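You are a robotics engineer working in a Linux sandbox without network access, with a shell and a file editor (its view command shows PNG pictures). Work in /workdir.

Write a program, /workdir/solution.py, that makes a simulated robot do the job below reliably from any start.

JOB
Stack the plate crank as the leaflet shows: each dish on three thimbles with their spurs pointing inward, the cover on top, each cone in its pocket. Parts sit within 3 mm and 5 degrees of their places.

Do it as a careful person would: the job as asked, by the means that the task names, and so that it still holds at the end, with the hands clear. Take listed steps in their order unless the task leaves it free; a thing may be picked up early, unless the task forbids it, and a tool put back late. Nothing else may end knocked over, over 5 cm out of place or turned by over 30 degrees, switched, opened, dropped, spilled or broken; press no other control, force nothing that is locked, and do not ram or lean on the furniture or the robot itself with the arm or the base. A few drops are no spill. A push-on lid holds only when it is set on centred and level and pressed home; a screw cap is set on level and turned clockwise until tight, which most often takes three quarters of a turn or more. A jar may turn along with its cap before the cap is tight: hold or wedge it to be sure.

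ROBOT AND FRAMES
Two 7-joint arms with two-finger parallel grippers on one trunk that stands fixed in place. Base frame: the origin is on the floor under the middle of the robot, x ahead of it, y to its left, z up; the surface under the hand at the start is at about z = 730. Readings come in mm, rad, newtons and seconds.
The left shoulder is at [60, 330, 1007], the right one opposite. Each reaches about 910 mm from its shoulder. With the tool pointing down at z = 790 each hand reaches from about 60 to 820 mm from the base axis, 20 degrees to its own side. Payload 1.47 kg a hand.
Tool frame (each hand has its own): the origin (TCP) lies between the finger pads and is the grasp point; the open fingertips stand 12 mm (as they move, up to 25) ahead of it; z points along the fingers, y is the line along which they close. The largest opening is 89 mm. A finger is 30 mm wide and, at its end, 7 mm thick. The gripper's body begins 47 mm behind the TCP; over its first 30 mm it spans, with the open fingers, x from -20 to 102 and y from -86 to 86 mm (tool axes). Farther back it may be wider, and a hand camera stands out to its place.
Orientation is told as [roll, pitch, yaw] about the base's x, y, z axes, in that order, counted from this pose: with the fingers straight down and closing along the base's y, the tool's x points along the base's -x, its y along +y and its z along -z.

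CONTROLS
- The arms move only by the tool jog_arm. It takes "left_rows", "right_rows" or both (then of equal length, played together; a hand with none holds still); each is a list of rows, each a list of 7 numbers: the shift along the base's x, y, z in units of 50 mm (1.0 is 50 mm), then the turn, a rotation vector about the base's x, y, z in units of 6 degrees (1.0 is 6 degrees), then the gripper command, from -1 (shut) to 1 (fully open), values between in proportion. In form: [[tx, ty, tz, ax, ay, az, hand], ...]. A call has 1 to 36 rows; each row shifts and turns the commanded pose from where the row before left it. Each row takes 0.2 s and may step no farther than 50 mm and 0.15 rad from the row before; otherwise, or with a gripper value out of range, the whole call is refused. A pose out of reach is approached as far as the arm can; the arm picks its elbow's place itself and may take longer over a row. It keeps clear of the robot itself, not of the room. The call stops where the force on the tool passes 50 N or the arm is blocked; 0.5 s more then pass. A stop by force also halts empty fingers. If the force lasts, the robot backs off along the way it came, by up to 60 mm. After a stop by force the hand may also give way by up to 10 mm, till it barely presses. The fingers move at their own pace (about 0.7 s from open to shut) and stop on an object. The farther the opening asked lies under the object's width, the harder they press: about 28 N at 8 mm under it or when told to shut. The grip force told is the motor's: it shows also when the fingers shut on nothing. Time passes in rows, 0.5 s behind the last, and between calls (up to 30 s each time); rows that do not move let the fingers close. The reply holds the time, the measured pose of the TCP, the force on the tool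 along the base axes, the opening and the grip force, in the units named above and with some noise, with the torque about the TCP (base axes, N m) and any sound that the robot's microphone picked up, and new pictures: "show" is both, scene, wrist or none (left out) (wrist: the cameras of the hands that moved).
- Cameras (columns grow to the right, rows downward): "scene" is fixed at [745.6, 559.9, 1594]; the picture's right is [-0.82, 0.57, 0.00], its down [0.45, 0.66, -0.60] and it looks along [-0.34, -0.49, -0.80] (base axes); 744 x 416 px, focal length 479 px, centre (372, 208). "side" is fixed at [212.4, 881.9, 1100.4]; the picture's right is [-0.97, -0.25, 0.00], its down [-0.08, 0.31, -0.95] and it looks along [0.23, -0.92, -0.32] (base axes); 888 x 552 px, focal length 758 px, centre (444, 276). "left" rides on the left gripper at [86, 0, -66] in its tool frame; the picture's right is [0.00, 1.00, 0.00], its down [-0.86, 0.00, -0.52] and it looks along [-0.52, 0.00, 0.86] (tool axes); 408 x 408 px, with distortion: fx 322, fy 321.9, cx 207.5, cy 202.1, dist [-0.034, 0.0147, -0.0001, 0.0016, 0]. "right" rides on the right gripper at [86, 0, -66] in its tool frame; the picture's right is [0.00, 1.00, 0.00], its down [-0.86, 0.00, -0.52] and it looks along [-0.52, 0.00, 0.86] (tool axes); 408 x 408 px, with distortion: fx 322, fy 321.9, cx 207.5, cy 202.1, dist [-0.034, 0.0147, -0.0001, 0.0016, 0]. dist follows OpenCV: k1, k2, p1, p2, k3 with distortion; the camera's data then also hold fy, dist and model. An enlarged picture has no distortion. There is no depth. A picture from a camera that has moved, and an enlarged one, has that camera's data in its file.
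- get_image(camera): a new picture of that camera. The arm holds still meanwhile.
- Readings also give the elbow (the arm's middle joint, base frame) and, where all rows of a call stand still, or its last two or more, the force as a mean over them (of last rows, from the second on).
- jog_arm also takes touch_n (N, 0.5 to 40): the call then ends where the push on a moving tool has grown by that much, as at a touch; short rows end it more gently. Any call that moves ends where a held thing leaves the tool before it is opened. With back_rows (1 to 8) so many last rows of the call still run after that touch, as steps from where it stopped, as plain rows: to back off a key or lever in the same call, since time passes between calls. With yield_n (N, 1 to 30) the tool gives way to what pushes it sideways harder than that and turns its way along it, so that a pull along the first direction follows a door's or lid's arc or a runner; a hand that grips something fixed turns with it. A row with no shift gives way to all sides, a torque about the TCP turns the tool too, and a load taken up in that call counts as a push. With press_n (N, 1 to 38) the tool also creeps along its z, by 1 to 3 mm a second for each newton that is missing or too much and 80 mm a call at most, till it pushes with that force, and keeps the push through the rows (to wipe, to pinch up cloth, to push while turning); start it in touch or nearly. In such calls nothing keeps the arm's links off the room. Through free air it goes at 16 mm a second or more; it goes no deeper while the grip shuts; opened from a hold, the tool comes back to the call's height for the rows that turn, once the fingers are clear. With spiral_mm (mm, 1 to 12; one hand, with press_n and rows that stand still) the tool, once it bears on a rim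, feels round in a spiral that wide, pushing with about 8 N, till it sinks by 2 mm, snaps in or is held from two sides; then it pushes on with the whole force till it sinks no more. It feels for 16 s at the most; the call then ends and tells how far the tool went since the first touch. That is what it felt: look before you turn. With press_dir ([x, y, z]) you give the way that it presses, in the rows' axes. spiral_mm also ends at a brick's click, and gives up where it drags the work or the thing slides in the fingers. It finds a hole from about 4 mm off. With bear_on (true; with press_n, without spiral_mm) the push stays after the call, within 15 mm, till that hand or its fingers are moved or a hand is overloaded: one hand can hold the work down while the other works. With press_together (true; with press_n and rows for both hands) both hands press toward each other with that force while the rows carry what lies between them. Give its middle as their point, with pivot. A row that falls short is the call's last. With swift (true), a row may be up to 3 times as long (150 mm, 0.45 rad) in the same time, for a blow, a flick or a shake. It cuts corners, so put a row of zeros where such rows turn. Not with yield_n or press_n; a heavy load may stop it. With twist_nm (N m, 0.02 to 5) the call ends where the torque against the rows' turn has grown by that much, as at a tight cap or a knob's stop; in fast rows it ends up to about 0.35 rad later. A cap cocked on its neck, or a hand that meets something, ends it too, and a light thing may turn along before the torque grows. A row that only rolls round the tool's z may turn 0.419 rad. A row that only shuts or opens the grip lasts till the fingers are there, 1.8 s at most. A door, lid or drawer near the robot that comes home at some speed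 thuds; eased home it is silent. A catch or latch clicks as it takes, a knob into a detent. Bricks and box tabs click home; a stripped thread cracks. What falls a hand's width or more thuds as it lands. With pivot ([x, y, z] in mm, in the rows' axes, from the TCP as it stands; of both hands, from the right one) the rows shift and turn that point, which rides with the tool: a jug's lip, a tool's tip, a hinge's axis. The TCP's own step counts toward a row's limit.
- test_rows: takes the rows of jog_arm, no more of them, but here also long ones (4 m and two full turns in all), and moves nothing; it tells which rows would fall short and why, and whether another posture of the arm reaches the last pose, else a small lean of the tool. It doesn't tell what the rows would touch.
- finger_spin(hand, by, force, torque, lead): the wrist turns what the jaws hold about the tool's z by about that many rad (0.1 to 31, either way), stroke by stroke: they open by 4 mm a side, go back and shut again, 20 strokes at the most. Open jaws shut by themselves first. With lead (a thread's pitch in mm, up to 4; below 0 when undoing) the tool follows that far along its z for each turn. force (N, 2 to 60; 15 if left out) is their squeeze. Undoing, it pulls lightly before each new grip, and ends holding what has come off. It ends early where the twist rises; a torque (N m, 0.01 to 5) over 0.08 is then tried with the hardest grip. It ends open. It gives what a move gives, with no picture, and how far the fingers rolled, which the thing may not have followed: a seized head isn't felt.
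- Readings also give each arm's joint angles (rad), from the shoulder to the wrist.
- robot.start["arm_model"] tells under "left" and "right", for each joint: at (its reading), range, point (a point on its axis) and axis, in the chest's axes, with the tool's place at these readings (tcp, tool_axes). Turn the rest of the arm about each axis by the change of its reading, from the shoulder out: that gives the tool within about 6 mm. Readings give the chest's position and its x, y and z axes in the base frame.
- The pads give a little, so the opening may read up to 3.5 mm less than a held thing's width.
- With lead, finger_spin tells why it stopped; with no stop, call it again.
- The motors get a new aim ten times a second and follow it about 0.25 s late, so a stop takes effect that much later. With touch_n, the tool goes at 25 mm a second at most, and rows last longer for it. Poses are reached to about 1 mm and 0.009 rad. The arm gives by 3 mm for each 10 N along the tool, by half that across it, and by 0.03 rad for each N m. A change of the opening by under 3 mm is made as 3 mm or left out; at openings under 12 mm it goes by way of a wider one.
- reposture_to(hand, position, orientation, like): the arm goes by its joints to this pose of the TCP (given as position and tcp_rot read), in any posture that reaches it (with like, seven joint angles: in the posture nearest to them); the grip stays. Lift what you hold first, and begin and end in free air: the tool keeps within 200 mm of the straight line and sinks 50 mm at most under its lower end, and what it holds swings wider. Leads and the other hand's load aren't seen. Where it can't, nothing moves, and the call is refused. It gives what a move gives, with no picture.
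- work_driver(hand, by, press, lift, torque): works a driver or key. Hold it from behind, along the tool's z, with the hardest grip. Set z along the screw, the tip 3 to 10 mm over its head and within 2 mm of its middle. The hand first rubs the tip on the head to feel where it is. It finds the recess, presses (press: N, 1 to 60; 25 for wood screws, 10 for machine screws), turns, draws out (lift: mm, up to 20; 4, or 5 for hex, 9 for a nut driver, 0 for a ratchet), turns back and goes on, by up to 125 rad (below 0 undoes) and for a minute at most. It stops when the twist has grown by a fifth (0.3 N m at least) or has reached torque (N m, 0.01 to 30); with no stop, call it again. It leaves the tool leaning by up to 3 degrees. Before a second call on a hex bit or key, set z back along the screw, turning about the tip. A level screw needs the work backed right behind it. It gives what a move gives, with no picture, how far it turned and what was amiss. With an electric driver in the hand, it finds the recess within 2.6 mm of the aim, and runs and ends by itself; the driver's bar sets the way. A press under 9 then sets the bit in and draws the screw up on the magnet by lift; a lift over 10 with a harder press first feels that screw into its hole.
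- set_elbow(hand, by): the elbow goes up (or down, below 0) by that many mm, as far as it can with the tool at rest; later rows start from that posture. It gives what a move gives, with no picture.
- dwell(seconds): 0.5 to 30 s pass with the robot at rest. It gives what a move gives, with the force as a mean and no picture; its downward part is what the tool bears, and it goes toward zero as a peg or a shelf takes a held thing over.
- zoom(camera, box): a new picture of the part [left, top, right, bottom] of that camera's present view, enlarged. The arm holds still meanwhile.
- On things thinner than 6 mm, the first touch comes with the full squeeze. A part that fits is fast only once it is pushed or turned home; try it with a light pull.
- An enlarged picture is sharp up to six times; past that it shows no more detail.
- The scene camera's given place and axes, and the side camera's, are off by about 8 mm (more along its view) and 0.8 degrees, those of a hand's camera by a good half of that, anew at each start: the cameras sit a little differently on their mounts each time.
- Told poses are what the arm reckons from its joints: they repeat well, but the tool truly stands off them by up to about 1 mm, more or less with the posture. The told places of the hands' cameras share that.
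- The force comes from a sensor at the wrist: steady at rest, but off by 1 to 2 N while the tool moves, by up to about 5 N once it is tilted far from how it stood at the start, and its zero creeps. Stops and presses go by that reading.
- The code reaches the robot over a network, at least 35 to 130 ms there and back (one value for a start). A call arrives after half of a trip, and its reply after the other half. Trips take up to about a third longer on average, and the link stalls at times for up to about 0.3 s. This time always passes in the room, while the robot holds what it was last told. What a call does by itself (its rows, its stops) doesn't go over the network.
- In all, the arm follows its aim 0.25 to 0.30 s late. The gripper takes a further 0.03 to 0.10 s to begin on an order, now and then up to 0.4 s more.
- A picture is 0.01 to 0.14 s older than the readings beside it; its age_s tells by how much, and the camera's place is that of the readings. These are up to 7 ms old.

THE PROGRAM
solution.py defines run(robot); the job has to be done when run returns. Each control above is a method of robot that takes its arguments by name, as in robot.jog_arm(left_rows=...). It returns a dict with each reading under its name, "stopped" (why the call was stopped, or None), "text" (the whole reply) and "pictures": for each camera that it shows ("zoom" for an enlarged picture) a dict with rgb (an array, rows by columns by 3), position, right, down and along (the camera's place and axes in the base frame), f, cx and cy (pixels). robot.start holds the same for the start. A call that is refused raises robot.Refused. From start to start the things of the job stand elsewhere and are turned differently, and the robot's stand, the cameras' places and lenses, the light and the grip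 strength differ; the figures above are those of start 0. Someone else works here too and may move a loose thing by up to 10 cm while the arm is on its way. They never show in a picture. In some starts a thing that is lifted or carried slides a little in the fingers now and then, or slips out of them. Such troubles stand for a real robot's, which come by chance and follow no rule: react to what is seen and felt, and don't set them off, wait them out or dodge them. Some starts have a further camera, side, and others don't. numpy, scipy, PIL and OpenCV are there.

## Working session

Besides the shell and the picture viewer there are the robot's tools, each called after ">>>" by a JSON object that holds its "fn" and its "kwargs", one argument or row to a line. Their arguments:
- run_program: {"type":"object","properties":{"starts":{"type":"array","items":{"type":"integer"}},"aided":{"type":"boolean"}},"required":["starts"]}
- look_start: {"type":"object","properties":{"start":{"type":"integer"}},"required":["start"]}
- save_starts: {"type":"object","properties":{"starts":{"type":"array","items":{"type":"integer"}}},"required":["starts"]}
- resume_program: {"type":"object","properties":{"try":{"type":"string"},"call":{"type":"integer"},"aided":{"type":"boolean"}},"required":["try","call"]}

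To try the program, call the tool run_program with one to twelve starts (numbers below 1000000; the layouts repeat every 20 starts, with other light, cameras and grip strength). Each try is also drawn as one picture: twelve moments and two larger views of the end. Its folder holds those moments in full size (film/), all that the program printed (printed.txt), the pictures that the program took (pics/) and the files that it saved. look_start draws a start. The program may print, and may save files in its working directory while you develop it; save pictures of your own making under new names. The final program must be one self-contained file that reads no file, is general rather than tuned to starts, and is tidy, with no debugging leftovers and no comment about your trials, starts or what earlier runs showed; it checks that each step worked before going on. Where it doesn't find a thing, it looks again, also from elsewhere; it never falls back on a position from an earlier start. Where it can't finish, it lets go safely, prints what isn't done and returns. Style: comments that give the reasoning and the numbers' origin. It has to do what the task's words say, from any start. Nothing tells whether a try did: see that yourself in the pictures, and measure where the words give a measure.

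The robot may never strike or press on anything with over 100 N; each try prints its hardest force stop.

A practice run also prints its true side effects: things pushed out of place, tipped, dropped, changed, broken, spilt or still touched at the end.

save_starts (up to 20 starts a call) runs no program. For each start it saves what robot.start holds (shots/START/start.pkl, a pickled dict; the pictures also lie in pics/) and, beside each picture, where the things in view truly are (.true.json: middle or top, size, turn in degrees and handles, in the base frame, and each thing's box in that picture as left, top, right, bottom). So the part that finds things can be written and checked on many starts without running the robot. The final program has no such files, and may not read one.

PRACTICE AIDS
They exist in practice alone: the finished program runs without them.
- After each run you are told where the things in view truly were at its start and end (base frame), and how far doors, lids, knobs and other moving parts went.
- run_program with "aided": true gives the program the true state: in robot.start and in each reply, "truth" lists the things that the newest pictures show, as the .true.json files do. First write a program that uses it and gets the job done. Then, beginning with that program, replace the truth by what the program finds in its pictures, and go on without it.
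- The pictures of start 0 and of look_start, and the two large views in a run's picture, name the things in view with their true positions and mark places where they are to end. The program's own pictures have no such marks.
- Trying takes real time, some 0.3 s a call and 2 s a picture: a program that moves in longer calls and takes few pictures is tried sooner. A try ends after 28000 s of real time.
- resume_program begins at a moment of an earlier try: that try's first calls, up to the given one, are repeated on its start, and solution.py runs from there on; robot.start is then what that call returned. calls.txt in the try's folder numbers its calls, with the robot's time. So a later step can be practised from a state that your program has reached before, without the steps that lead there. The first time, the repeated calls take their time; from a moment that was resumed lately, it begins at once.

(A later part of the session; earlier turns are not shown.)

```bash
                       for t in self.standing(thing)], axis=0) - thing.shape.half[:2].max()
        room[norm(spots[:, :2] - self.base.middle[:2], axis=1) < 150] = -100
        order = np.argsort(norm(spots[:, :2] - near[:2], axis=1) + 10 * np.maximum(0, 50 - room))
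        return [flat(*spots[k, :2], BOARD_Z) for k in order if room[k] > 10]

E
cat > src/60_grasps.py <<'E'

# ----------------------------------------------------------------------------------------------
# Choosing a grasp that suits both the place where a part lies and the place where it goes
# ----------------------------------------------------------------------------------------------

# tool: the tool's pose in the part's frame; width: what the jaws then hold; opening: before that.
Grasp = collections.namedtuple('Grasp', 'cost tool width opening')
Move = collections.namedtuple('Move', 'hand grasp start goal')


def grasps(point, azimuth, width, play, floor, top, leans, slides=(0,), cost=0.0):
    """Level jaws on an upright line through `point`, with the camera toward `azimuth`.

    The fingers reach down to the height `floor` and the gripped faces end at `top`. The hand may
    lean about the jaws' line, and the part may sit `slide` mm off the middle of the 31 mm pads.
    """
    for lean, slide in itertools.product(leans, slides):
        turn = about('z', azimuth + 180) @ DOWN @ about('y', lean)
        height = floor + 15.5 * abs(turn[2, 0]) + slide * turn[2, 0]
        if top - height >= 4:
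            lost = (height - floor) / (top - floor)
            yield Grasp(cost + 3 * lost + abs(slide) / 20, pose((*point, height) - turn @ (slide, 0, 25), turn),
                        width, width + 2 * play)


def all_grasps():
    table = collections.defaultdict(list)
    # A thimble: the tips stay 3 mm above the spur. With the spur about 60 degrees to one side, the
    # camera sees both it and the peg below; past 120 degrees the thimble hides it.
    for azimuth in range(-120, 121, 15):
        table['thimble'] += grasps((0, 0), azimuth, 22, 7, SPUR_TOP + 3, 29, (0, -15, 15, -30, 30),
                                   cost=((abs(azimuth) - 60) / 50) ** 2)
    # A dish is wider than the jaws open, so they pinch its wall. The flat inner pad meets it with
    # its edges, 37 mm from the middle, and the outer one at 45 mm.
    for azimuth in (-90, 90):
        table['dish'] += grasps((41, 0), azimuth, 8, 8, 7.5, 16.5, (0, -10, 10))
    for azimuth in range(0, 360, 15):
        table['cover'] += grasps((0, 0), azimuth, 24, 8, 10.5, 25, (0, -15, 15))
    # A cone: by its foot, of which 9.5 mm stand out of the pocket. One pad lies on a slanted side
    # (17.4 degrees) and the other on the far corner, or both lie on the parallel sides.
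    leans, slides = (0, -8, 8, -15, 15, -22, 22, -30, 30), (0, -5, 5, -9, 9)
    for half_turn in (0, 180):
        for side in (-1, 1):
            table['cone'] += grasps((4.9, -side), half_turn + 17.4 * side, 21, 5, 7.5, 15.5, leans, slides)
        table['cone'] += grasps((0, 0), half_turn + 90, 16, 5, 7.5, 15.5, leans, slides)
    return table


GRASPS = all_grasps()
# Turns about its own axis that leave a part as it is: where it lies, and in its place. A dish's
# grip (its +x side) has to come down between two columns, which stand at 60, 180 and 300 degrees.
ALIKE = {'dish': range(0, 360, 15)}
ALIKE_IN_PLACE = {'dish': (0, 120, 240), 'cover': (0, 120, 240)}


def crowding(bench, tool, opening, but):
    """How tight it is for a hand that comes straight down to this pose; infinite if it can't."""
    shape = hand_shape(round(opening))
    # Heights are known better than outlines, so 1 mm will do underneath, and 4 mm to the sides.
    gaps = bench.gaps(shape, lifted(tool, 3), but)
    for height in (20, 45, 80):
        if gaps.min() >= 4:
            gaps = np.minimum(gaps, bench.gaps(shape, lifted(tool, height), but))
    return np.sum((np.maximum(0, 14 - gaps) / 6) ** 2) if gaps.min() >= 4 else np.inf


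def choose_move(bench, hands, thing, goals, shunned=()):
    """The easiest way to take a part to one of the goals with one grasp, or None.

    `hands` pairs each hand with a cost of using it; `shunned` are tool poses that have failed.
    """
    starts = [thing.pose @ flat(yaw=yaw) for yaw in ALIKE.get(thing.kind, [0])]
    options = []
    for (hand, cost), grasp in itertools.product(hands, GRASPS[thing.kind]):
        takes = [(hand.strain(start @ grasp.tool), k) for k, start in enumerate(starts)]
        takes = [take for take in takes if take[0] < np.inf]
        puts = [(hand.strain(goal @ grasp.tool), k) for k, goal in enumerate(goals if takes else ())]
        options += [(cost + grasp.cost + a + b, Move(hand, grasp, starts[i], goals[k]))
                    for (a, i), (b, k) in itertools.product(takes, puts) if b < np.inf]
    options.sort(key=lambda option: option[0])
    known = {}

    def tightness(at, grasp):
        key = id(at), id(grasp)
        if key not in known:
            tool = at @ grasp.tool
            repeats = sum(np.all(np.abs(step_between(tool, bad)) < doubt(12, 12, 10, 20)) for bad in shunned)
            known[key] = crowding(bench, tool, grasp.opening, thing) + 2 * repeats
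        return known[key]

    # The room round the hand is slow to work out, so only for options that may still win.
    for _ in range(12):
        best, least = None, np.inf
        for k, (cost, move) in enumerate(options):
            if cost >= least:
                break
            cost += tightness(move.goal, move.grasp)
            if cost < least and cost + tightness(move.start, move.grasp) < least:
                best, least = k, cost + tightness(move.start, move.grasp)
        if best is None:
            return None
        move = options.pop(best)[1]
        take, put = move.start @ move.grasp.tool, move.goal @ move.grasp.tool
        if move.hand.can_follow([lifted(take, 100), take, lifted(take, 100), lifted(put, 60), put]):
            return move
        options = [(cost, other) for cost, other in options
                   if other.hand is not move.hand or other.grasp is not move.grasp or other.goal is not move.goal]
    return None

E
cat > src/70_job.py <<'E'

# ----------------------------------------------------------------------------------------------
# The job
# ----------------------------------------------------------------------------------------------

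HOVER = 45.0        # parts and places are looked at from this height over the final pose
# How far a part goes down in touch with others: a peg, the columns round a dish, a pocket.
TRAVEL_IN = {'thimble': 9.0, 'dish': 30.0, 'cover': 9.0, 'cone': 6.0}


def leaflet_steps():
    """Each part in the leaflet's order, with its place in the base's frame."""
    for tier, colour in enumerate(DISHES):
        z = PLATE_TOP + tier * TIER
        for x, y, _ in COLUMNS:
            yield Thing('thimble', flat(x, y, z, heading((-x, -y))))
        yield Thing('dish', flat(z=z + SPUR_TOP), colour)
    yield Thing('cover', flat(z=PLATE_TOP + len(DISHES) * TIER))
    for (x, y, _), colour in zip(POCKETS, CONES):
        yield Thing('cone', flat(x, y, PLATE_TOP), colour)


def best_fit(thing, starts, views, spread, others, reach, axes=np.eye(3)):
    """Fits from each start and keeps the best; the first is the likeliest and wins near ties."""
    results = []
    for k, start in enumerate(starts):
        trial = thing.at(start)
        share, length = fit([trial], views, spread, others, reach, axes)
        results.append((share * min(1, length / 60) + 0.02 * (k == 0), trial.pose))
    share, thing.pose = max(results, key=lambda result: result[0])
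    return share


class Job:
    def __init__(self, robot):
        self.right, self.left = Hand(robot, 'right'), Hand(robot, 'left')
        self.hand = self.left           # the one at work; the other one waits at its own side
        self.bench = Bench()
        self.held = None                # the part in the hand, with its pose in the tool frame
        self.width = 0.0                # of the held part between the jaws
        self.shunned = []

    # ---- Getting about ----

    def travel(self, goal, opening=None, exact=True):
        """Up, across and down, crossing as low as keeps hand and load 20 mm from everything."""
        hand = self.hand
        bodies = [(hand_shape(round(max(hand.opening, opening or 0))), np.eye(4))]
        if self.held:
            bodies.append((self.held.shape, self.held.pose))
        lowest = max(hand.pose[2, 3], goal[2, 3])
        for height in lowest + np.arange(0, 300, 25) if self.bench.base else [lowest]:
            up, over = lifted(hand.pose, height - hand.pose[2, 3]), lifted(goal, height - goal[2, 3])
            count = 2 + int(apart(up, over) / 25 + abs(hand.twist(up) - hand.twist(over)) / 15)
            if not self.bench.base or all(self.bench.gaps(shape, tool @ at).min() >= 20 for shape, at in bodies
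                                          for tool in hand.path(up, over, np.linspace(0, 1, count))):
                break
        if up[2, 3] > hand.pose[2, 3] + 3:
            hand.move(up, exact=False)
        if over[2, 3] > goal[2, 3] + 3:
            hand.move(over, opening, exact)
        hand.move(goal, opening, exact)

    def park(self):
        at = np.array([350.0, 470.0 * self.hand.sign, 1000.0])
        if norm(self.hand.pose[:3, 3] - at) > 30:
            self.travel(tool_pose(at, self.hand.bearing(at) + 180), exact=False)

    def use(self, hand):
        if hand is not self.hand:
            self.park()
            self.hand = hand

    def look_down(self, x, y, height=350.0):
        self.travel(self.hand.facing((x, y, BOARD_Z), height, 180, 31), None if self.held else OPEN, exact=False)
        return self.hand.look()

    # ---- Finding things ----

    def sweep(self, hand, shift=0.0):
        """Views from 350 mm, 440 mm wide: most of this hand's side of the table shows in two or more."""
        self.use(hand)
        ys = (-40, -260, -480) if hand is self.right else (370, 150)
        return [self.look_down(x + shift / 2, y + shift)
                for k, y in enumerate(ys) for x in (370, 600)[::-1 if k % 2 else 1]]

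    def calibrate(self):
        """Ties this hand and its camera to the base: by one touch, and by views from four sides."""
        hand, base = self.hand, self.bench.base
        middle = base.pose[:3, 3]
        plate = tool_pose(middle + (0, 0, PLATE_TOP + fingertips(0)), hand.bearing(middle) + 60)
        self.travel(lifted(plate, 60), 0)
        hand.move(lifted(plate, 10))
        touched = hand.feel(lifted(plate, -8), 3, 1.5)
        error = plate[2, 3] - hand.pose[2, 3]
        hand.move(lifted(plate, 60))
        if not touched or abs(error) > 4:
            raise Trouble('the base is not where it was seen')
        hand.shift((0, 0, error))
        views = []
        for twist, distance in ((-140, 270), (-60, 210), (60, 270), (140, 210)):
            tool = hand.facing(moved(base.pose, (20, 0, PLATE_TOP)), distance, hand.bearing(middle) + 180 + twist)
            self.travel(tool, OPEN, exact=False)
            views.append(hand.look())
        seen = base.at(base.pose)
        fit([seen], views, doubt(15, 0.05, 0.05, 4), reach=12, calibrate=True)
        if min(fit([seen.at(seen.pose)], [view], doubt(0.5, 0.5, 0.1, 0.2), reach=1)[0] for view in views) < 0.4:
            hand.mount = hand.told_mount
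            raise Trouble('the views of the base disagree')
        hand.mount_doubt = 1.0
        rack = moved(seen.pose, [[(98, y, 21) for y in range(-60, 61, 5)]])
        hand.cast = hand.cast + np.median(np.vstack([view.tint(rack)[0] for view in views]), 0) - TINTS['ceramic']
        # Each arm's told positions are up to about 1 mm off; the second one adopts the first one's.
        if hand is self.left and apart(seen.pose, base.pose) < 5:
            hand.shift(base.pose[:3, 3] - seen.pose[:3, 3])
        else:
            base.pose = flat(*seen.pose[:2, 3], BOARD_Z, yaw_of(seen.pose))

    def find_base(self, views):
        """Before calibration the camera may be 15 mm off along its view, hence three heights."""
        share, base = max((find_one('base', views, WORK_AREA, range(0, 360, 5), BOARD_Z + dz, 8)
                           for dz in (0, -12, 12)), key=lambda found: found[0])
        if share < 0.3:
            raise Trouble("the base doesn't show")
        found = flat(*base.pose[:2, 3], BOARD_Z, yaw_of(base.pose))
        self.bench.base = self.bench.base or base
        self.bench.move_stack(found)

    def survey(self):
        bench, views = self.bench, []
        for hand in (self.right, self.left):
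            for shift in (0, 60, -60):
                own = self.sweep(hand, shift)
                try:
                    if hand is self.right or shift:
                        self.find_base(own)
                    self.calibrate()
                    break
                except Trouble as trouble:
                    print(f'Looking again: {trouble}.')
            else:
                raise Trouble("the base can't be found")
            views += own
            if hand is self.right:
                y = bench.base.pose[1, 3]
                self.travel(hand.facing((750, y - 90, 860), 420, hand.bearing((500, y)) - 35, -12), exact=False)
                facing_leaflet = hand.look()
        share, bench.board = find_one('board', views, WORK_AREA, np.arange(-9, 9.1, 0.75), TABLE_Z, 8)
        if share < 0.3:
            raise Trouble("the board doesn't show")
        _, bench.leaflet = find_one('leaflet', [facing_leaflet], ((500, 1050), (-450, 350)), np.arange(-15, 15.1, 1.5),
                                    TABLE_Z, 15)
        bench.take_stock(views, WORK_AREA)

    def look_round(self, point):
        """A part isn't where it was: it may have been moved by 100 mm, or have fallen near here."""
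        x, y = np.clip(point[0], 320, 620), point[1]
        views = [self.look_down(x + dx, y + dy, 330) for dx, dy in ((-40, -70), (60, 0), (-40, 70))]
        self.bench.take_stock(views, ((point[0] - 150, point[0] + 150), (y - 150, y + 150)))

    def next_part(self, wanted):
        """Of several alike, the nearest to the stack goes first, while the stack is still low."""
        for shift in (0, 70, -70, None):
            parts = [t for t in self.bench.loose if (t.kind, t.colour) == (wanted.kind, wanted.colour)]
            if parts:
                return min(parts, key=lambda t: apart(t.pose, self.bench.base.pose))
            if shift is not None:
                self.bench.take_stock(self.sweep(self.right, shift) + self.sweep(self.left, shift), WORK_AREA)
        raise Missing(f'no {wanted} can be found')

    def sight(self, thing):
        """Measures a loose part from close by. Its turn may have been misjudged from afar."""
        views = [self.hand.look(thing.corners, 14)]
        spread = self.bench.settle(thing)
        yaws = range(0, 360, 20) if thing.kind in ('thimble', 'cone') else [0]
        share = best_fit(thing, [thing.pose @ flat(yaw=yaw) for yaw in yaws], views, spread,
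                         self.bench.standing(thing), 6)
        if share < 0.35:
            self.bench.loose.remove(thing)
            self.look_round(thing.pose[:3, 3])
            raise Trouble(f"the {thing} isn't where it was seen")

    def measure_stack(self, view, others):
        """The base's pose as this view has it, which takes out the arm's error in this posture."""
        stack = [thing.at(thing.pose) for thing in self.bench.stack]
        share, length = fit(stack, [view], doubt(1.2, 0.7, 0.05, 0.4), others, 3)
        if share < 0.3 or length < 60:
            x, y = self.bench.base.pose[:2, 3]
            self.find_base([self.look_down(min(x, 600), y + dy) for dy in (-60, 60)])
            raise Trouble("the stack isn't where it was seen")
        return stack

    # ---- Handling parts ----

    def plan(self, thing, goals):
        hands = [(hand, 0.0 if hand is self.hand else 0.7) for hand in (self.right, self.left)]
        return choose_move(self.bench, hands, thing, goals, self.shunned)

    def plan_with_stop(self, thing, goals):
        """Straight to a goal if one grasp serves both ends; else to a free spot from which one does."""
        move = self.plan(thing, goals)
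        if move:
            return move, True
        between = (thing.pose[:3, 3] + self.bench.base.pose[:3, 3]) / 2
        self.bench.loose.remove(thing)
        try:
            for spot in self.bench.free_spots(thing, between)[:40:8]:
                stops = [spot @ flat(yaw=yaw) for yaw in range(0, 360, 30)]
                for _ in range(4):
                    move = self.plan(thing, stops)
                    if not move:
                        break
                    if self.plan(thing.at(move.goal), goals):
                        return move, False
                    stops = [stop for stop in stops if abs(wrap(yaw_of(stop) - yaw_of(move.goal))) > 35]
        finally:
            self.bench.loose.append(thing)
        raise Missing(f'the hands have no way to take the {thing}')

    def take(self, thing, goals):
        """Picks the part up; returns the pose to take it to, and whether that is its place."""
        for _ in range(4):
            move, direct = self.plan_with_stop(thing, goals)
            self.use(move.hand)
            hand, grasp, thing.pose = move.hand, move.grasp, move.start
            self.travel(lifted(thing.pose @ grasp.tool, HOVER), grasp.opening)
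            self.sight(thing)
            tool = thing.pose @ grasp.tool
            if (np.all(np.abs(step_between(move.start, thing.pose)) < doubt(5, 5, 6, 10))
                    and crowding(self.bench, tool, grasp.opening, thing) < np.inf):
                break
        else:
            raise Trouble(f"the {thing} doesn't show the same way twice")
        self.shunned.append(tool)
        hand.move(lifted(tool, HOVER - 8))
        if hand.feel(tool, 5, 3) and hand.pose[2, 3] > tool[2, 3] + 1.5:
            raise Trouble(f'the fingers met something {hand.pose[2, 3] - tool[2, 3]:.0f} mm above the {thing}')
        hand.fingers(0)
        self.width = grasp.width
        if not self.gripping():
            width = hand.opening
            hand.fingers(grasp.opening)
            raise Trouble(f'the jaws closed to {width:.0f} mm on the {thing}')
        self.shunned.pop()
        self.bench.loose.remove(thing)
        self.held = thing.at(inv(grasp.tool))
        hand.move(lifted(hand.pose, 25))
        return move.goal, direct

    def gripping(self):
        """The pads give, so the opening may read up to 3.5 mm under the part's width."""
        return -4.5 < self.hand.opening - self.width < 3

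    def measure_held(self, view):
        """Where the part sits in the fingers now: it may have shifted in them since it was taken."""
        tool = view.camera @ inv(self.hand.mount)
        thing = self.held.at(tool @ self.held.pose)
        spin = 0.01 if thing.kind == 'dish' else 4
        spread = np.r_[2, 1, 1, np.radians([2, 2.5, spin])]
        share = best_fit(thing, [thing.pose], [view], spread, (), 3, tool[:3, :3])
        # A slide keeps to the plane of the pads.
        slid = thing.at(thing.pose)
        starts = [tool @ pose((x, 0, z + 15), about('y', angle)) @ pose((0, 0, -15)) @ self.held.pose
                  for x, z, angle in itertools.product((0, -6, 6), (0, 6), (0, -12, 12))]
        if best_fit(slid, starts, [view], spread * (2, 1, 4, 1, 3, 2), (), 5, tool[:3, :3]) > share + 0.08:
            thing.pose = slid.pose
            share = best_fit(thing, [thing.pose], [view], spread, (), 2, tool[:3, :3])
        if share < 0.3:
            raise Trouble(f"the {thing} doesn't show properly in the fingers")
        self.held.pose = inv(tool) @ thing.pose
        return thing

    def aim(self, goal, on_stack):
        """From above the goal, measures part and stack in one view; returns the goal and the tool's pose."""
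        hand = self.hand
        place = inv(self.bench.base.pose) @ goal
        tool = goal @ inv(self.held.pose)
        for _ in range(4):
            above = lifted(tool, HOVER)
            if apart(above, hand.pose) < 25:
                hand.move(above)
            else:
                self.travel(above)
            view = hand.look(np.vstack([moved(hand.pose, self.held.corners), self.held.at(goal).corners]), 22)
            thing = self.measure_held(view)
            if on_stack:
                goal = self.measure_stack(view, [thing])[0].pose @ place
            if thing.kind == 'dish':
                goal = goal @ flat(yaw=wrap(yaw_of(thing.pose) - yaw_of(goal)))
            before, tool = tool, goal @ inv(self.held.pose)
            if crowding(self.bench, tool, self.width + 8, None) == np.inf:
                raise Trouble(f'the {thing} has shifted too far in the fingers')
            if np.all(np.abs(step_between(before, tool)) < doubt(4, 4, 4, 6)):
                return goal, tool
        raise Trouble(f'the {self.held} keeps shifting in the fingers')

    def put(self, goal, on_stack):
        """Lowers the held part till it is felt to rest at the right height, and lets go."""
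        hand, kind = self.hand, self.held.kind
        for _ in range(3):
            seat, tool = self.aim(goal, on_stack)
            hand.move(lifted(tool, TRAVEL_IN[kind] + 6))
            hand.feel(lifted(tool, -2.5), 3, 1.5)
            proud = hand.pose[2, 3] - tool[2, 3]
            if not self.gripping():
                raise Trouble(f'the {self.held} left the fingers')
            if proud < 1.5 or not on_stack:
                break
            print(f'The {self.held} stopped {proud:.1f} mm above its seat; aiming again.')
        else:
            raise Trouble(f"the {self.held} won't go home")
        thing = self.held.at(seat)
        self.bench.loose.append(thing)
        self.held = None
        hand.fingers(self.width + 10)
        hand.move(lifted(hand.pose, HOVER))
        return thing

    def check(self, thing, place):
        """Looks whether the part has stayed in its place, within 60 % of the 3 mm and 5 degrees allowed."""
        view = self.hand.look(thing.corners, 25)
        stack = self.measure_stack(view, [thing])
        goal = stack[0].pose @ place
        spin = 0.01 if thing.kind == 'dish' else 4
        share = best_fit(thing, [goal], [view], doubt(1.5, 0.8, 1.5, spin), stack, 3)
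        error = step_between(goal, thing.pose)
        if share < 0.3 or norm(error[:3]) > 1.8 or np.degrees(norm(error[3:])) > 3:
            raise Trouble(f'the {thing} sits {norm(error[:3]):.1f} mm and {np.degrees(norm(error[3:])):.1f}'
                          f' degrees off its place (edges matched: {share:.0%})')
        self.bench.loose.remove(thing)
        self.bench.stacked.append(thing.at(self.bench.base.pose @ place))

    def recover(self):
        """Ends with an empty hand clear of things: what it still holds is set down on the board."""
        hand = self.hand
        fell = hand.pose[:3, 3]
        if hand.pose[2, 3] < 980:
            hand.move(lifted(hand.pose, HOVER), exact=False)
        if self.held and self.gripping():
            shape = hand_shape(round(self.width + 10))
            stops = [spot @ flat(yaw=yaw) for spot in self.bench.free_spots(self.held, fell)[:30:3]
                     for yaw in range(0, 360, 30)]
            stop = min(stops, key=lambda at: hand.strain(at @ inv(self.held.pose)) + apart(at, hand.pose) / 200)
            self.put(stop, False)
        elif self.held:
            self.held = None
            self.look_round(fell)

    def do_step(self, wanted):
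        for _ in range(8):
            try:
                thing = self.next_part(wanted)
                goals = [self.bench.base.pose @ wanted.pose @ flat(yaw=yaw)
                         for yaw in ALIKE_IN_PLACE.get(wanted.kind, [0])]
                goal, direct = self.take(thing, goals)
                place = inv(self.bench.base.pose) @ goal
                thing = self.put(goal, direct)
                if direct:
                    self.check(thing, place)
                    return
            except Trouble as trouble:
                print(f'Trying again: {trouble}.')
                self.recover()
        raise Missing(f"the {wanted} didn't get into its place")


class Missing(Exception):
    """The job can't go on."""


def run(robot):
    job = Job(robot)
    steps = list(leaflet_steps())
    try:
        job.survey()
        for step in steps:
            job.do_step(step)
        print('The crank is stacked.')
    except (Trouble, Missing, robot.Refused) as reason:
        print(f'Stopping: {reason}. Not done:', ', '.join(map(str, steps[len(job.bench.stacked):])))
    job.park()
E
python3 - <<'E'
s=open('/workdir/src/40_hand.py').read()
s=s.replace('''    def bearing(''','''    def shift(self, by):
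        self.offset = self.offset + by
        self.pose = pose(by) @ self.pose

    def bearing(''')
open('/workdir/src/40_hand.py','w').write(s)
E
cat > dev/debug.py <<'E'

# ======== development hooks ========
import pickle, sys, time, builtins
_LOG=[]; _VIEWS=[]; _T=[0.0]; _TRUTH=[None]; _N=[0]; _OUT=[]
def _d(*a): _OUT.append(f'[{_N[0]} {_T[0]:.0f}s] '+' '.join(str(x) for x in a))
_print=print
def print(*a): _print(f'[{_N[0]}]',*a); _d('!!',*a)
def _ps(T): return f'({T[0,3]:.1f},{T[1,3]:.1f},{T[2,3]:.1f}) y{yaw_of(T):.1f} t{tilt_of(T):.1f}'
def _st(s): return f'd({s[0]:.1f},{s[1]:.1f},{s[2]:.1f}|'+','.join(f'{a:.1f}' for a in np.degrees(s[3:]))+')'
class _Robot:
    def __init__(s,r): s._r=r; s.start=r.start; s.Refused=r.Refused
    def __getattr__(s,n):
        f=getattr(s._r,n)
        def g(**k):
            r=f(**k); _N[0]+=1; _T[0]=r.get('time_s',_T[0])
            if r.get('truth'): _TRUTH[0]=r['truth']
            if r.get('stopped') and 'touch_n' not in k: _d('STOP',r['text'][:300].replace('\n',' '))
            for key in r:
                if 'sound' in key or 'heard' in key: _d('SOUND',key,r[key])
                if 'fall short' in key: _d('short',str(r[key])[:170])
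            return r
        return g
def _wrap(cls,name,after):
    f=getattr(cls,name) if cls else globals()[name]
    def g(*a,**k):
        t=time.process_time(); r=f(*a,**k); after(r,time.process_time()-t,*a,**k); return r
    setattr(cls,name,g) if cls else globals().__setitem__(name,g)
def _look(v,t,h,*a,**k):
    v.n=len(_VIEWS); _VIEWS.append(dict(call=_N[0],f=v.f,centre=v.centre,told_tool=v.told_tool,opening=h.opening,side=h.side,mount=h.mount,told_mount=h.told_mount,offset=h.offset,cast=h.cast,truth=_TRUTH[0]))
_wrap(Hand,'look',_look)
def _bf(r,t,thing,starts,views,spread,others,*a,**k):
    who=sys._getframe(2).f_code.co_name; _d(' ',who,f'v{views[0].n}',thing,f'q{r:.2f}',_ps(thing.pose),_st(step_between(starts[0],thing.pose)),f'{t:.1f}s')
    _LOG.append((who,views[0].n,r,[(thing.kind,thing.pose)],[(o.kind,o.pose) for o in others],starts[0]))
_wrap(None,'best_fit',_bf)
_fit=fit
def fit(things,views,spread,others=(),*a,**k):
    p=things[0].pose; r=_fit(things,views,spread,others,*a,**k); who=sys._getframe(1).f_code.co_name
    if who in('measure_stack','calibrate','<genexpr>','find_one','take_stock'):
        if who!='take_stock' or r[0]>.14: _d(' ',who,f'v{views[0].n}',things[0],f'q{r[0]:.2f} L{r[1]:.0f}',_ps(things[0].pose),_st(step_between(p,things[0].pose)))
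        if who=='measure_stack': _LOG.append((who,views[0].n,r[0],[(o.kind,o.pose) for o in things],[(o.kind,o.pose) for o in others],p))
    return r
_wrap(Hand,'feel',lambda r,t,h,goal,n,s,**k:_d('  feel',r,_st(step_between(goal,h.pose)),h.force,h.opening))
_wrap(Hand,'fingers',lambda r,t,h,o:_d('  fingers',o,h.opening,h.force))
def _plan(m,t,job,thing,goals,*a):
    if m: _d('plan',thing,_ps(thing.pose),m.hand.side,f'cost {m.grasp.cost:.1f} w{m.grasp.width} az{wrap(yaw_and_lean(m.grasp.tool)[0]-180):.0f} lean{np.degrees(np.arcsin(m.grasp.tool[2,0])):.0f} at{m.grasp.tool[:3,3].round()} tw {m.hand.twist(m.start@m.grasp.tool):.0f}/{m.hand.twist(m.goal@m.grasp.tool):.0f} {t:.1f}s')
    else: _d('plan',thing,_ps(thing.pose),'NONE',f'{t:.1f}s')
_wrap(Job,'plan',_plan)
_wrap(Bench,'take_stock',lambda r,t,b,*a:_d('stock',f'{t:.0f}s',', '.join(f'{x} {x.pose[:3,3].round()}'+(f' t{tilt_of(x.pose):.0f}' if tilt_of(x.pose)>2 else '') for x in b.loose)))
_JOB=[]
_wrap(Job,'__init__',lambda r,t,j,*a:_JOB.append(j))
_run=run
def run(robot):
    try: _run(_Robot(robot))
    finally:
        j=_JOB[0]; open('debug.txt','w').write('\n'.join(_OUT)+'\n')
        pickle.dump(dict(log=_LOG,views=_VIEWS,things=[(t.kind,t.colour,t.pose) for t in [j.bench.board]+j.bench.standing() if t]),open('debug.pkl','wb'))
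E
cat > build.sh <<'E'
#!/bin/bash
cd /workdir; if [ "$1" = final ]; then cat src/*.py > solution.py; else cat src/*.py dev/debug.py $1 > solution.py; fi
python3 -c "import solution" && (python3 -m pyflakes solution.py 2>/dev/null | head -5; wc -l solution.py)
E
chmod +x build.sh; ./build.sh
cat > dev/t7.py <<'E'
exec(open('/workdir/dev/lib.py').read())
class R:
    def test_rows(s,**k): return {}
for s in SURV:
    D=survey(s); V=D['all']; r=R(); r.start=pickle.load(open(f'shots/{s%20}/start.pkl','rb')); job=Job(r); b=job.bench; b.base=D['base']; t0=time.time()
    q1,b.board=find_one('board', V, WORK_AREA, np.arange(-9, 9.1, 0.75), TABLE_Z, 8)
    q2,b.leaflet=find_one('leaflet', [D['right_leaf']], ((500, 1050), (-450, 350)), np.arange(-15, 15.1, 1.5),TABLE_Z, 15)
    b.take_stock(V,WORK_AREA); tr=[t for t in truth(s) if t.kind=='thimble']
    print(s,f'{q1:.2f} {q2:.2f}',collections.Counter(t.kind for t in b.loose).values(),'thimbles ok',sum(min(apart(t.pose,l.pose) for l in b.loose if l.kind=='thimble')<5 for t in tr),f'{time.time()-t0:.0f}s',ps(b.leaflet.pose))
    pickle.dump([(t.kind,t.colour,t.pose) for t in [b.board]+b.standing()],open(f'/tmp/w{s}.pkl','wb'))
    line=''
    for w in leaflet_steps():
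        parts=[t for t in b.loose if (t.kind,t.colour)==(w.kind,w.colour)]
        if not parts: line+=f' MISSING {w}'; continue
        t=job.next_part(w); t0=time.time(); goals=[b.base.pose@w.pose@flat(yaw=y) for y in ALIKE_IN_PLACE.get(w.kind,[0])]
        try:
            m,d=job.plan_with_stop(t,goals); job.hand=m.hand
            ln=np.degrees(np.arcsin(m.grasp.tool[2,0])); line+=f' {w.kind[:2]}{m.hand.side[0].upper()}'+(f'{ln:.0f}' if abs(ln)>1 else '')+('' if d else '*')+(f'({time.time()-t0:.0f}s)' if time.time()-t0>2 else '')
        except Missing: line+=f' FAIL {w} {ps(t.pose)}'
        b.loose.remove(t); b.stacked.append(t.at(goals[0]))
    print('   ',line)
E
time python3 dev/t7.py
```

```text
1397 solution.py
22 0.69 0.69 dict_values([4, 1, 3, 12]) thimbles ok 12 14s (668.9,-198.8,730.0) yaw -0.1 tilt 0.0
     thR thR thR diR thR thR thR diR thR thR thR diR thR thR thR diR coR coR-8 coR-22 coR15*(14s)
23 0.65 0.72 dict_values([4, 1, 3, 12]) thimbles ok 12 12s (727.7,-219.1,730.1) yaw -1.5 tilt 0.0
     thR thR thR diR thR thR thR diR thR thR thR diR thR thR thR diL coL15 coR-8 coR-8 coR-8
24 0.65 0.64 dict_values([4, 1, 3, 12]) thimbles ok 12 14s (786.2,-75.1,730.0) yaw -5.5 tilt 0.0
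     thL15 thR thR diL thR thR thR diR thR thR thR diR thR thR thR diL coL coR-8 coR-8 coR8*(3s)
26 0.61 0.74 dict_values([4, 1, 3, 12]) thimbles ok 12 13s (682.0,-107.2,730.0) yaw 1.7 tilt 0.0
     thR thR thR diR thR thR thR diR thR thR thR diR thR thR thR diL coL coR-8 coR-22 FAIL purple cone (632.2,-144.1,729.7) yaw 44.4 tilt 0.0
27 0.62 0.72 dict_values([4, 1, 3, 12]) thimbles ok 12 14s (714.5,-93.8,730.1) yaw -0.2 tilt 0.0
     thL thL thR diR thR thR thR diR thR thR thR diR thR thR thR diL coL coR-8 coR-8 coR-8
30 0.67 0.75 dict_values([4, 1, 3, 12]) thimbles ok 12 13s (630.9,-155.5,730.0) yaw 3.6 tilt 0.0
     thL thL thR diR thR thR thR diR thR thR thR diR thR thR thR diL coL coR-8 coR-8 coL-8
31 0.55 0.71 dict_values([4, 1, 3, 12]) thimbles ok 12 12s (779.3,-150.2,730.1) yaw -3.2 tilt 0.0
     thL thR thR diR thR thR thR diR thR thR thR diR thR thR thR diL coL coR-8 coR-8 coR*(2s)
32 0.63 0.74 dict_values([4, 1, 3, 12]) thimbles ok 12 14s (630.3,-179.8,730.0) yaw 1.5 tilt 0.0
     thR thR thR diR thR thR thR diR thR thR thR diR thR thR thR diR coL coR-15 coR-22 coR-22
34 0.62 0.70 dict_values([4, 1, 3, 12]) thimbles ok 12 14s (677.8,-64.7,730.0) yaw 5.0 tilt 0.0
     thL thL thL diL thR thR thR diR thR thR thR diR thR thR thR diL coL coR-8 coR-8 coR-22
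37 0.63 0.74 dict_values([4, 1, 3, 12]) thimbles ok 12 13s (729.0,-82.9,730.1) yaw 2.8 tilt 0.0
     thR thR thR diL thR thR thR diR thR thR thR diR thR thR thR diL coL coR-8 coR-22 coR-22*(10s)
38 0.51 0.78 dict_values([4, 1, 3, 12]) thimbles ok 12 13s (773.1,-7.4,730.0) yaw -1.3 tilt 0.0
     thL thL thR diL thL thL15 thR diL thR thR thR diR thR thR thR diL coL coR-8 coR*(6s) coR*(3s)
39 0.69 0.71 dict_values([4, 1, 3, 12]) thimbles ok 12 15s (623.2,-159.4,730.0) yaw -2.0 tilt 0.0
     thL thR thR diR thR thR thR diR thR thR thR diR thR thR thR diR coR coR-8 coR-22 coR-22
real	5m1.305s
user	5m36.948s
sys	0m8.185s
```

```bash
cd /workdir && ls && cat build.sh && wc -l src/*.py dev/debug.py && cat src/00_head.py src/10_geometry.py src/20_models.py
```

```text
build.sh
dev
mont.py
pics
runs
shots
solution.py
src
start0
tr.py
#!/bin/bash
cd /workdir; if [ "$1" = final ]; then cat src/*.py > solution.py; else cat src/*.py dev/debug.py $1 > solution.py; fi
python3 -c "import solution" && (python3 -m pyflakes solution.py 2>/dev/null | head -5; wc -l solution.py)
   11 src/00_head.py
  167 src/10_geometry.py
  113 src/20_models.py
  282 src/30_vision.py
  150 src/40_hand.py
  128 src/50_bench.py
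  109 src/60_grasps.py
  381 src/70_job.py
   56 dev/debug.py
 1397 total
import collections
import functools
import itertools

import cv2
import numpy as np
from numpy.linalg import inv, norm
from scipy.fft import fft2, ifft2
from scipy.spatial import ConvexHull
from scipy.spatial.transform import Rotation

# ----------------------------------------------------------------------------------------------
# Poses (4 x 4 matrices, mm) and solid shapes
# ----------------------------------------------------------------------------------------------

def pose(at=(0, 0, 0), turn=np.eye(3)):
    T = np.eye(4)
    T[:3, :3], T[:3, 3] = turn, at
    return T


def turn_by(vector):
    return cv2.Rodrigues(np.asarray(vector, float))[0]


def nudged(T, step):
    """T shifted by step[:3] and turned about its own origin by step[3:], both in the outer axes."""
    return pose(T[:3, 3] + step[:3], turn_by(step[3:]) @ T[:3, :3])


def step_between(a, b):
    return np.r_[b[:3, 3] - a[:3, 3], turn_of(b[:3, :3] @ a[:3, :3].T)]


def lifted(T, mm):
    return pose((0, 0, mm)) @ T


def turn_of(matrix):
    return Rotation.from_matrix(matrix[:3, :3]).as_rotvec()


def about(axis, degrees):
    return turn_by(np.eye(3)['xyz'.index(axis)] * np.radians(degrees))


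def flat(x=0.0, y=0.0, z=0.0, yaw=0.0):
    return pose((x, y, z), about('z', yaw))


def moved(T, points):
    return np.asarray(points, float) @ T[:3, :3].T + T[:3, 3]


def heading(vector):
    return np.degrees(np.arctan2(vector[1], vector[0]))


def yaw_of(T):
    return heading(T[:2, 0])


def tilt_of(T):
    return np.degrees(np.arccos(np.clip(T[2, 2], -1, 1)))


def wrap(degrees, period=360):
    return (degrees + period / 2) % period - period / 2


def apart(a, b):
    """Distance between two poses as seen from above."""
    return norm(a[:2, 3] - b[:2, 3])


def ring(radius, z, x=0.0, y=0.0):
    """Corners of a circle, enough of them to keep the chords within 0.05 mm of it."""
    angle = np.linspace(0, 2 * np.pi, 72 if radius > 20 else 36 if radius > 6 else 24, endpoint=False)
    return np.c_[x + radius * np.cos(angle), y + radius * np.sin(angle), np.full(len(angle), z)]


def lathe(profile, x=0.0, y=0.0):
    """A convex solid of revolution from (radius, z) pairs."""
    unit = ring(profile[0][0], 0) / profile[0][0]
    return np.vstack([unit * r + (x, y, z) for r, z in profile])


def mirrored(half, z):
    """A polygon at height z from its (x, y) corners on one side of the x axis."""
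    return np.array([(x, y, z) for x, y in half] + [(x, -y, z) for x, y in half[::-1]], float)


def block(xs, ys, zs):
    return np.array(list(itertools.product(xs, ys, zs)), float)


class Shape:
    """A rigid body: convex solids, plus rims (polygons drawn on a face, such as a hole's mouth).

    It keeps sample points along all edges, to be matched with pictures, and the solids' planes,
    to tell what it hides and how near things come to it.
    """

    def __init__(self, solids, rims=(), step=2.0):
        edges, planes = [], []
        for corners in solids:
            hull = ConvexHull(corners)
            planes.append(np.unique(hull.equations.round(4), axis=0))
            for face, others in enumerate(hull.neighbors):
                for k, other in enumerate(others):
                    n1, n2 = hull.equations[[face, other], :3]
                    if other > face and n1 @ n2 < 0.9998:
                        # Facets that meet at under 20 degrees stand for a round surface.
                        edges.append((*corners[np.delete(hull.simplices[face], k)], n1, n2, n1 @ n2 > 0.94))
        for corners, normal in rims:
            edges += [(a, b, normal, normal, False) for a, b in zip(corners, np.roll(corners, 1, axis=0))]
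        rows = []
        for a, b, n1, n2, smooth in edges:
            length = norm(b - a)
            count = max(1, round(length / step))
            rows += [(*(a + (b - a) * (i + 0.5) / count), *((b - a) / length), *n1, *n2, smooth, length / count)
                     for i in range(count)]
        self.planes = np.vstack(planes)
        self.first = np.cumsum([0] + [len(p) for p in planes[:-1]])
        self.corners = np.vstack(solids)
        self.middle = (self.corners.min(0) + self.corners.max(0)) / 2
        self.half = self.corners.max(0) - self.middle
        self.radius = norm(self.corners - self.middle, axis=1).max()
        # Where two solids join flush, the seam is no edge: the face just goes on.
        rows = np.array(rows)
        points, n1, n2 = rows[:, :3], 0.1 * rows[:, 6:9], 0.1 * rows[:, 9:12]
        seam = ((np.minimum(self.depths(points + n1 - n2), self.depths(points + n2 - n1)) < -0.05)
                & (self.depths(points + n1 + n2) > 0))
        rows = rows[~seam]
        self.points, self.tangents, self.n1, self.n2 = np.split(rows[:, :12], 4, axis=1)
        self.smooth, self.lengths = rows[:, 12] > 0, rows[:, 13]

    def depths(self, points):
        """How far each point lies outside the body (a lower bound; below 0 inside it)."""
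        return np.maximum.reduceat(points @ self.planes[:, :3].T + self.planes[:, 3], self.first, 1).min(1)

    def hides(self, points, eye):
        """Which of the points the body hides from the eye (all in the body's frame)."""
        hidden = np.zeros(len(points), bool)
        rays = eye - points
        nearest = np.clip(np.sum((self.middle - points) * rays, 1) / np.sum(rays * rays, 1), 0, 1)
        near = norm(points + nearest[:, None] * rays - self.middle, axis=1) < self.radius
        if near.any():
            # The solids are shrunk by 0.1 mm so that no edge is hidden by its own faces.
            start = points[near] @ self.planes[:, :3].T + self.planes[:, 3] + 0.1
            end = self.planes[:, :3] @ eye + self.planes[:, 3] + 0.1
            cross = start / (start - end + 1e-9)
            enter = np.where(start > 0, np.where(end > 0, 2.0, cross), 0.0)
            leave = np.where((start <= 0) & (end > 0), cross, 1.0)
            hidden[near] = (np.maximum.reduceat(enter, self.first, 1)
                            < np.minimum.reduceat(leave, self.first, 1)).any(1)
        return hidden

    def seen_from(self, eye):
        """Indices of the edge samples that show from the eye: creases, and round faces' outlines."""
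        rays = eye - self.points
        front1, front2 = np.sum(rays * self.n1, 1) > 0, np.sum(rays * self.n2, 1) > 0
        shown = np.flatnonzero(np.where(self.smooth, front1 != front2, front1 | front2))
        return shown[~self.hides(self.points[shown], eye)]

    def gap(self, points):
        """The least distance of the points from the body; exact enough up to 25 mm."""
        near = points[(np.abs(points - self.middle) < self.half + 25).all(1)]
        return min(25.0, self.depths(near).min()) if len(near) else 25.0


def gap_between(a, at_a, b, at_b):
    """Two convex solids that overlap have an edge of one inside the other: try both ways."""
    if norm(moved(at_a, a.middle) - moved(at_b, b.middle)) > a.radius + b.radius + 25:
        return 25.0
    a_in_b = inv(at_b) @ at_a
    return min(b.gap(moved(a_in_b, a.points)), a.gap(moved(inv(a_in_b), b.points)))


# ----------------------------------------------------------------------------------------------
# The kit and the hand. Sizes (mm) are measured from close pictures; each part's origin is on
# its underside. Small chamfers are left out, as the edge that shows is their outer one.
# ----------------------------------------------------------------------------------------------

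UP = np.array([0.0, 0.0, 1.0])
TABLE_Z, BOARD_Z = 730.0, 742.0     # the parts lie on a 12 mm board on the table
PLATE_TOP = 15.2                    # of the base: the first thimbles and the cones stand here
TIER = 30.0                         # a thimble's height without its peg
SPUR_TOP = 9.0                      # a dish rests this high above its thimbles' undersides
COLUMNS = [about('z', a) @ (58.0, 0, 0) for a in (60, 180, 300)]    # base: +x points to the rack
POCKETS = [(85.0, y, 0.0) for y in (-44, 0, 44)]


def base_shape():
    outline = [(108.2, 80), (31, 90), (-79, 30)]
    solids = [np.vstack([mirrored(outline, 0), mirrored(outline, 13.5)])]
    solids += [lathe([(5.4, PLATE_TOP), (5.4, 20.4), (4.1, 24.3)], x, y) for x, y, _ in COLUMNS]
    # The rack: a bar before and behind the pockets, and the walls between them.
    heights = (PLATE_TOP, 21.2)
    solids += [block(xs, (-66.2, 66.2), heights) for xs in ((67.8, 76.6), (93.3, 102.2))]
    front = [-66.2] + [y + side * 11.5 for _, y, _ in POCKETS for side in (-1, 1)] + [66.2]
    back = [-66.2] + [y + side * 6.3 for _, y, _ in POCKETS for side in (-1, 1)] + [66.2]
    solids += [np.vstack([block([93.3], front[k:k + 2], heights), block([76.6], back[k:k + 2], heights)])
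               for k in (0, 2, 4, 6)]
    return Shape(solids, step=3)


def thimble_shape():
    """The spur points along +x."""
    spur = np.vstack([block([9.6], (-5.5, 5.5), (0.2, SPUR_TOP)), block([29], (-3.05, 3.05), (6, SPUR_TOP))])
    return Shape([lathe([(11, 0), (11, 29)]), lathe([(5.6, TIER), (5.6, 35.5), (4, 39)]), spur])


def dish_shape():
    return Shape([lathe([(41.3, 0), (45, 3.7), (45, 16.5)])], [(ring(40.1, 16.5), UP)], step=4)


def cover_shape():
    """A knob, and three arms that end in eyes for the top thimbles' pegs."""
    solids = [lathe([(12, 0), (12, 25)])]
    for x, y, _ in COLUMNS:
        arm = moved(flat(yaw=heading((x, y))), block((8, 48), (-8, 8), (0, 7.2)))
        solids += [lathe([(13, 0), (13, 8)], x, y), arm]
    return Shape(solids, [(ring(6.3, 8, x, y), UP) for x, y, _ in COLUMNS], step=3)


def cone_shape():
    """A trapezoid foot, its wide side toward +x, under a leaning three-sided spire."""
    foot = [(8, 11), (-8, 6)]
    spire = [(-6.6, 0, 15.5), (5, 7.05, 15.5), (5, -7.05, 15.5), (-2, 5.65, 57), (1.5, 7.7, 57), (1.5, 3.6, 57)]
    return Shape([np.vstack([mirrored(foot, 0), mirrored(foot, 15.5)]), np.array(spire)])


def leaflet_shape():
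    """An A3 sheet on a stand, leaning back at 60 degrees; the origin is under its lower edge."""
    sheet = moved(pose((0, 0, 6), about('y', -60)), block((0, 297), (-210, 210), [0]))
    return Shape([np.vstack([sheet, sheet * (1, 1, 0)])], step=8)


def fingertips(opening):
    """How far the tips stand ahead of the TCP: the fingers swing back as they open."""
    return np.interp(opening, (24, 40, 65, 89), (25, 24.3, 20.5, 12))


def finger_solids(opening):
    inner, tip, knuckle = opening / 2, fingertips(opening), 54 + 0.37 * opening
    root, bend = tip - 44, np.interp(opening, (0, 31, 89), (-39, -44, -66))
    one = [block((-15.5, 15.5), (inner, inner + 6.5), (root, tip)),
           block((-9, 9), (inner + 6.5, inner + 13), (root, tip - 10)),
           np.vstack([block((-14, 14), (inner + 1, inner + 13), [root]), block((-14, 14), (15, 42), [-47])]),
           np.vstack([block((-6.5, 6.5), [inner + 13], [root + 2]), block((-6.5, 6.5), [knuckle], (bend, bend - 8)),
                      block((-6.5, 6.5), [45], (-47, bend - 28))])]
    return one + [corners * (1, -1, 1) for corners in one]


@functools.lru_cache(None)
def hand_shape(opening):
    """The gripper in its tool frame: fingers, body, wrist, camera with its stay, and a box opposite."""
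    return Shape(finger_solids(opening) + [
        np.vstack([block((-22, 22), (-51, 51), [-47]), block((-37, 37), (-47, 47), [-150])]),
        block((-55, 55), (-55, 55), (-300, -150)),
        np.vstack([block((74, 108), (-16, 16), (-100, -60)), block([36], (-16, 16), (-128, -116))]),
        block((-56, -32), (-17, 17), (-118, -78))], step=4)


SHAPES = {'base': base_shape(), 'thimble': thimble_shape(), 'dish': dish_shape(), 'cover': cover_shape(),
          'cone': cone_shape(), 'leaflet': leaflet_shape(),
          'table': Shape([block((100, 1000), (-900, 900), (-30, 0))], step=500),
          'board': Shape([block((-170, 170), (-450, 450), (0, BOARD_Z - TABLE_Z))], step=5)}


class Thing:
    """A part or a piece of furniture, and where it is believed to be."""

    def __init__(self, kind, at, colour=None):
        self.kind, self.shape, self.pose, self.colour = kind, SHAPES[kind], at, colour

    def __str__(self):
        return f'{self.colour} {self.kind}' if self.colour else self.kind

    def at(self, elsewhere):
        return Thing(self.kind, elsewhere, self.colour)

    @property
    def middle(self):
        return moved(self.pose, self.shape.middle)

    @property
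    def corners(self):
        return moved(self.pose, self.shape.corners)
```

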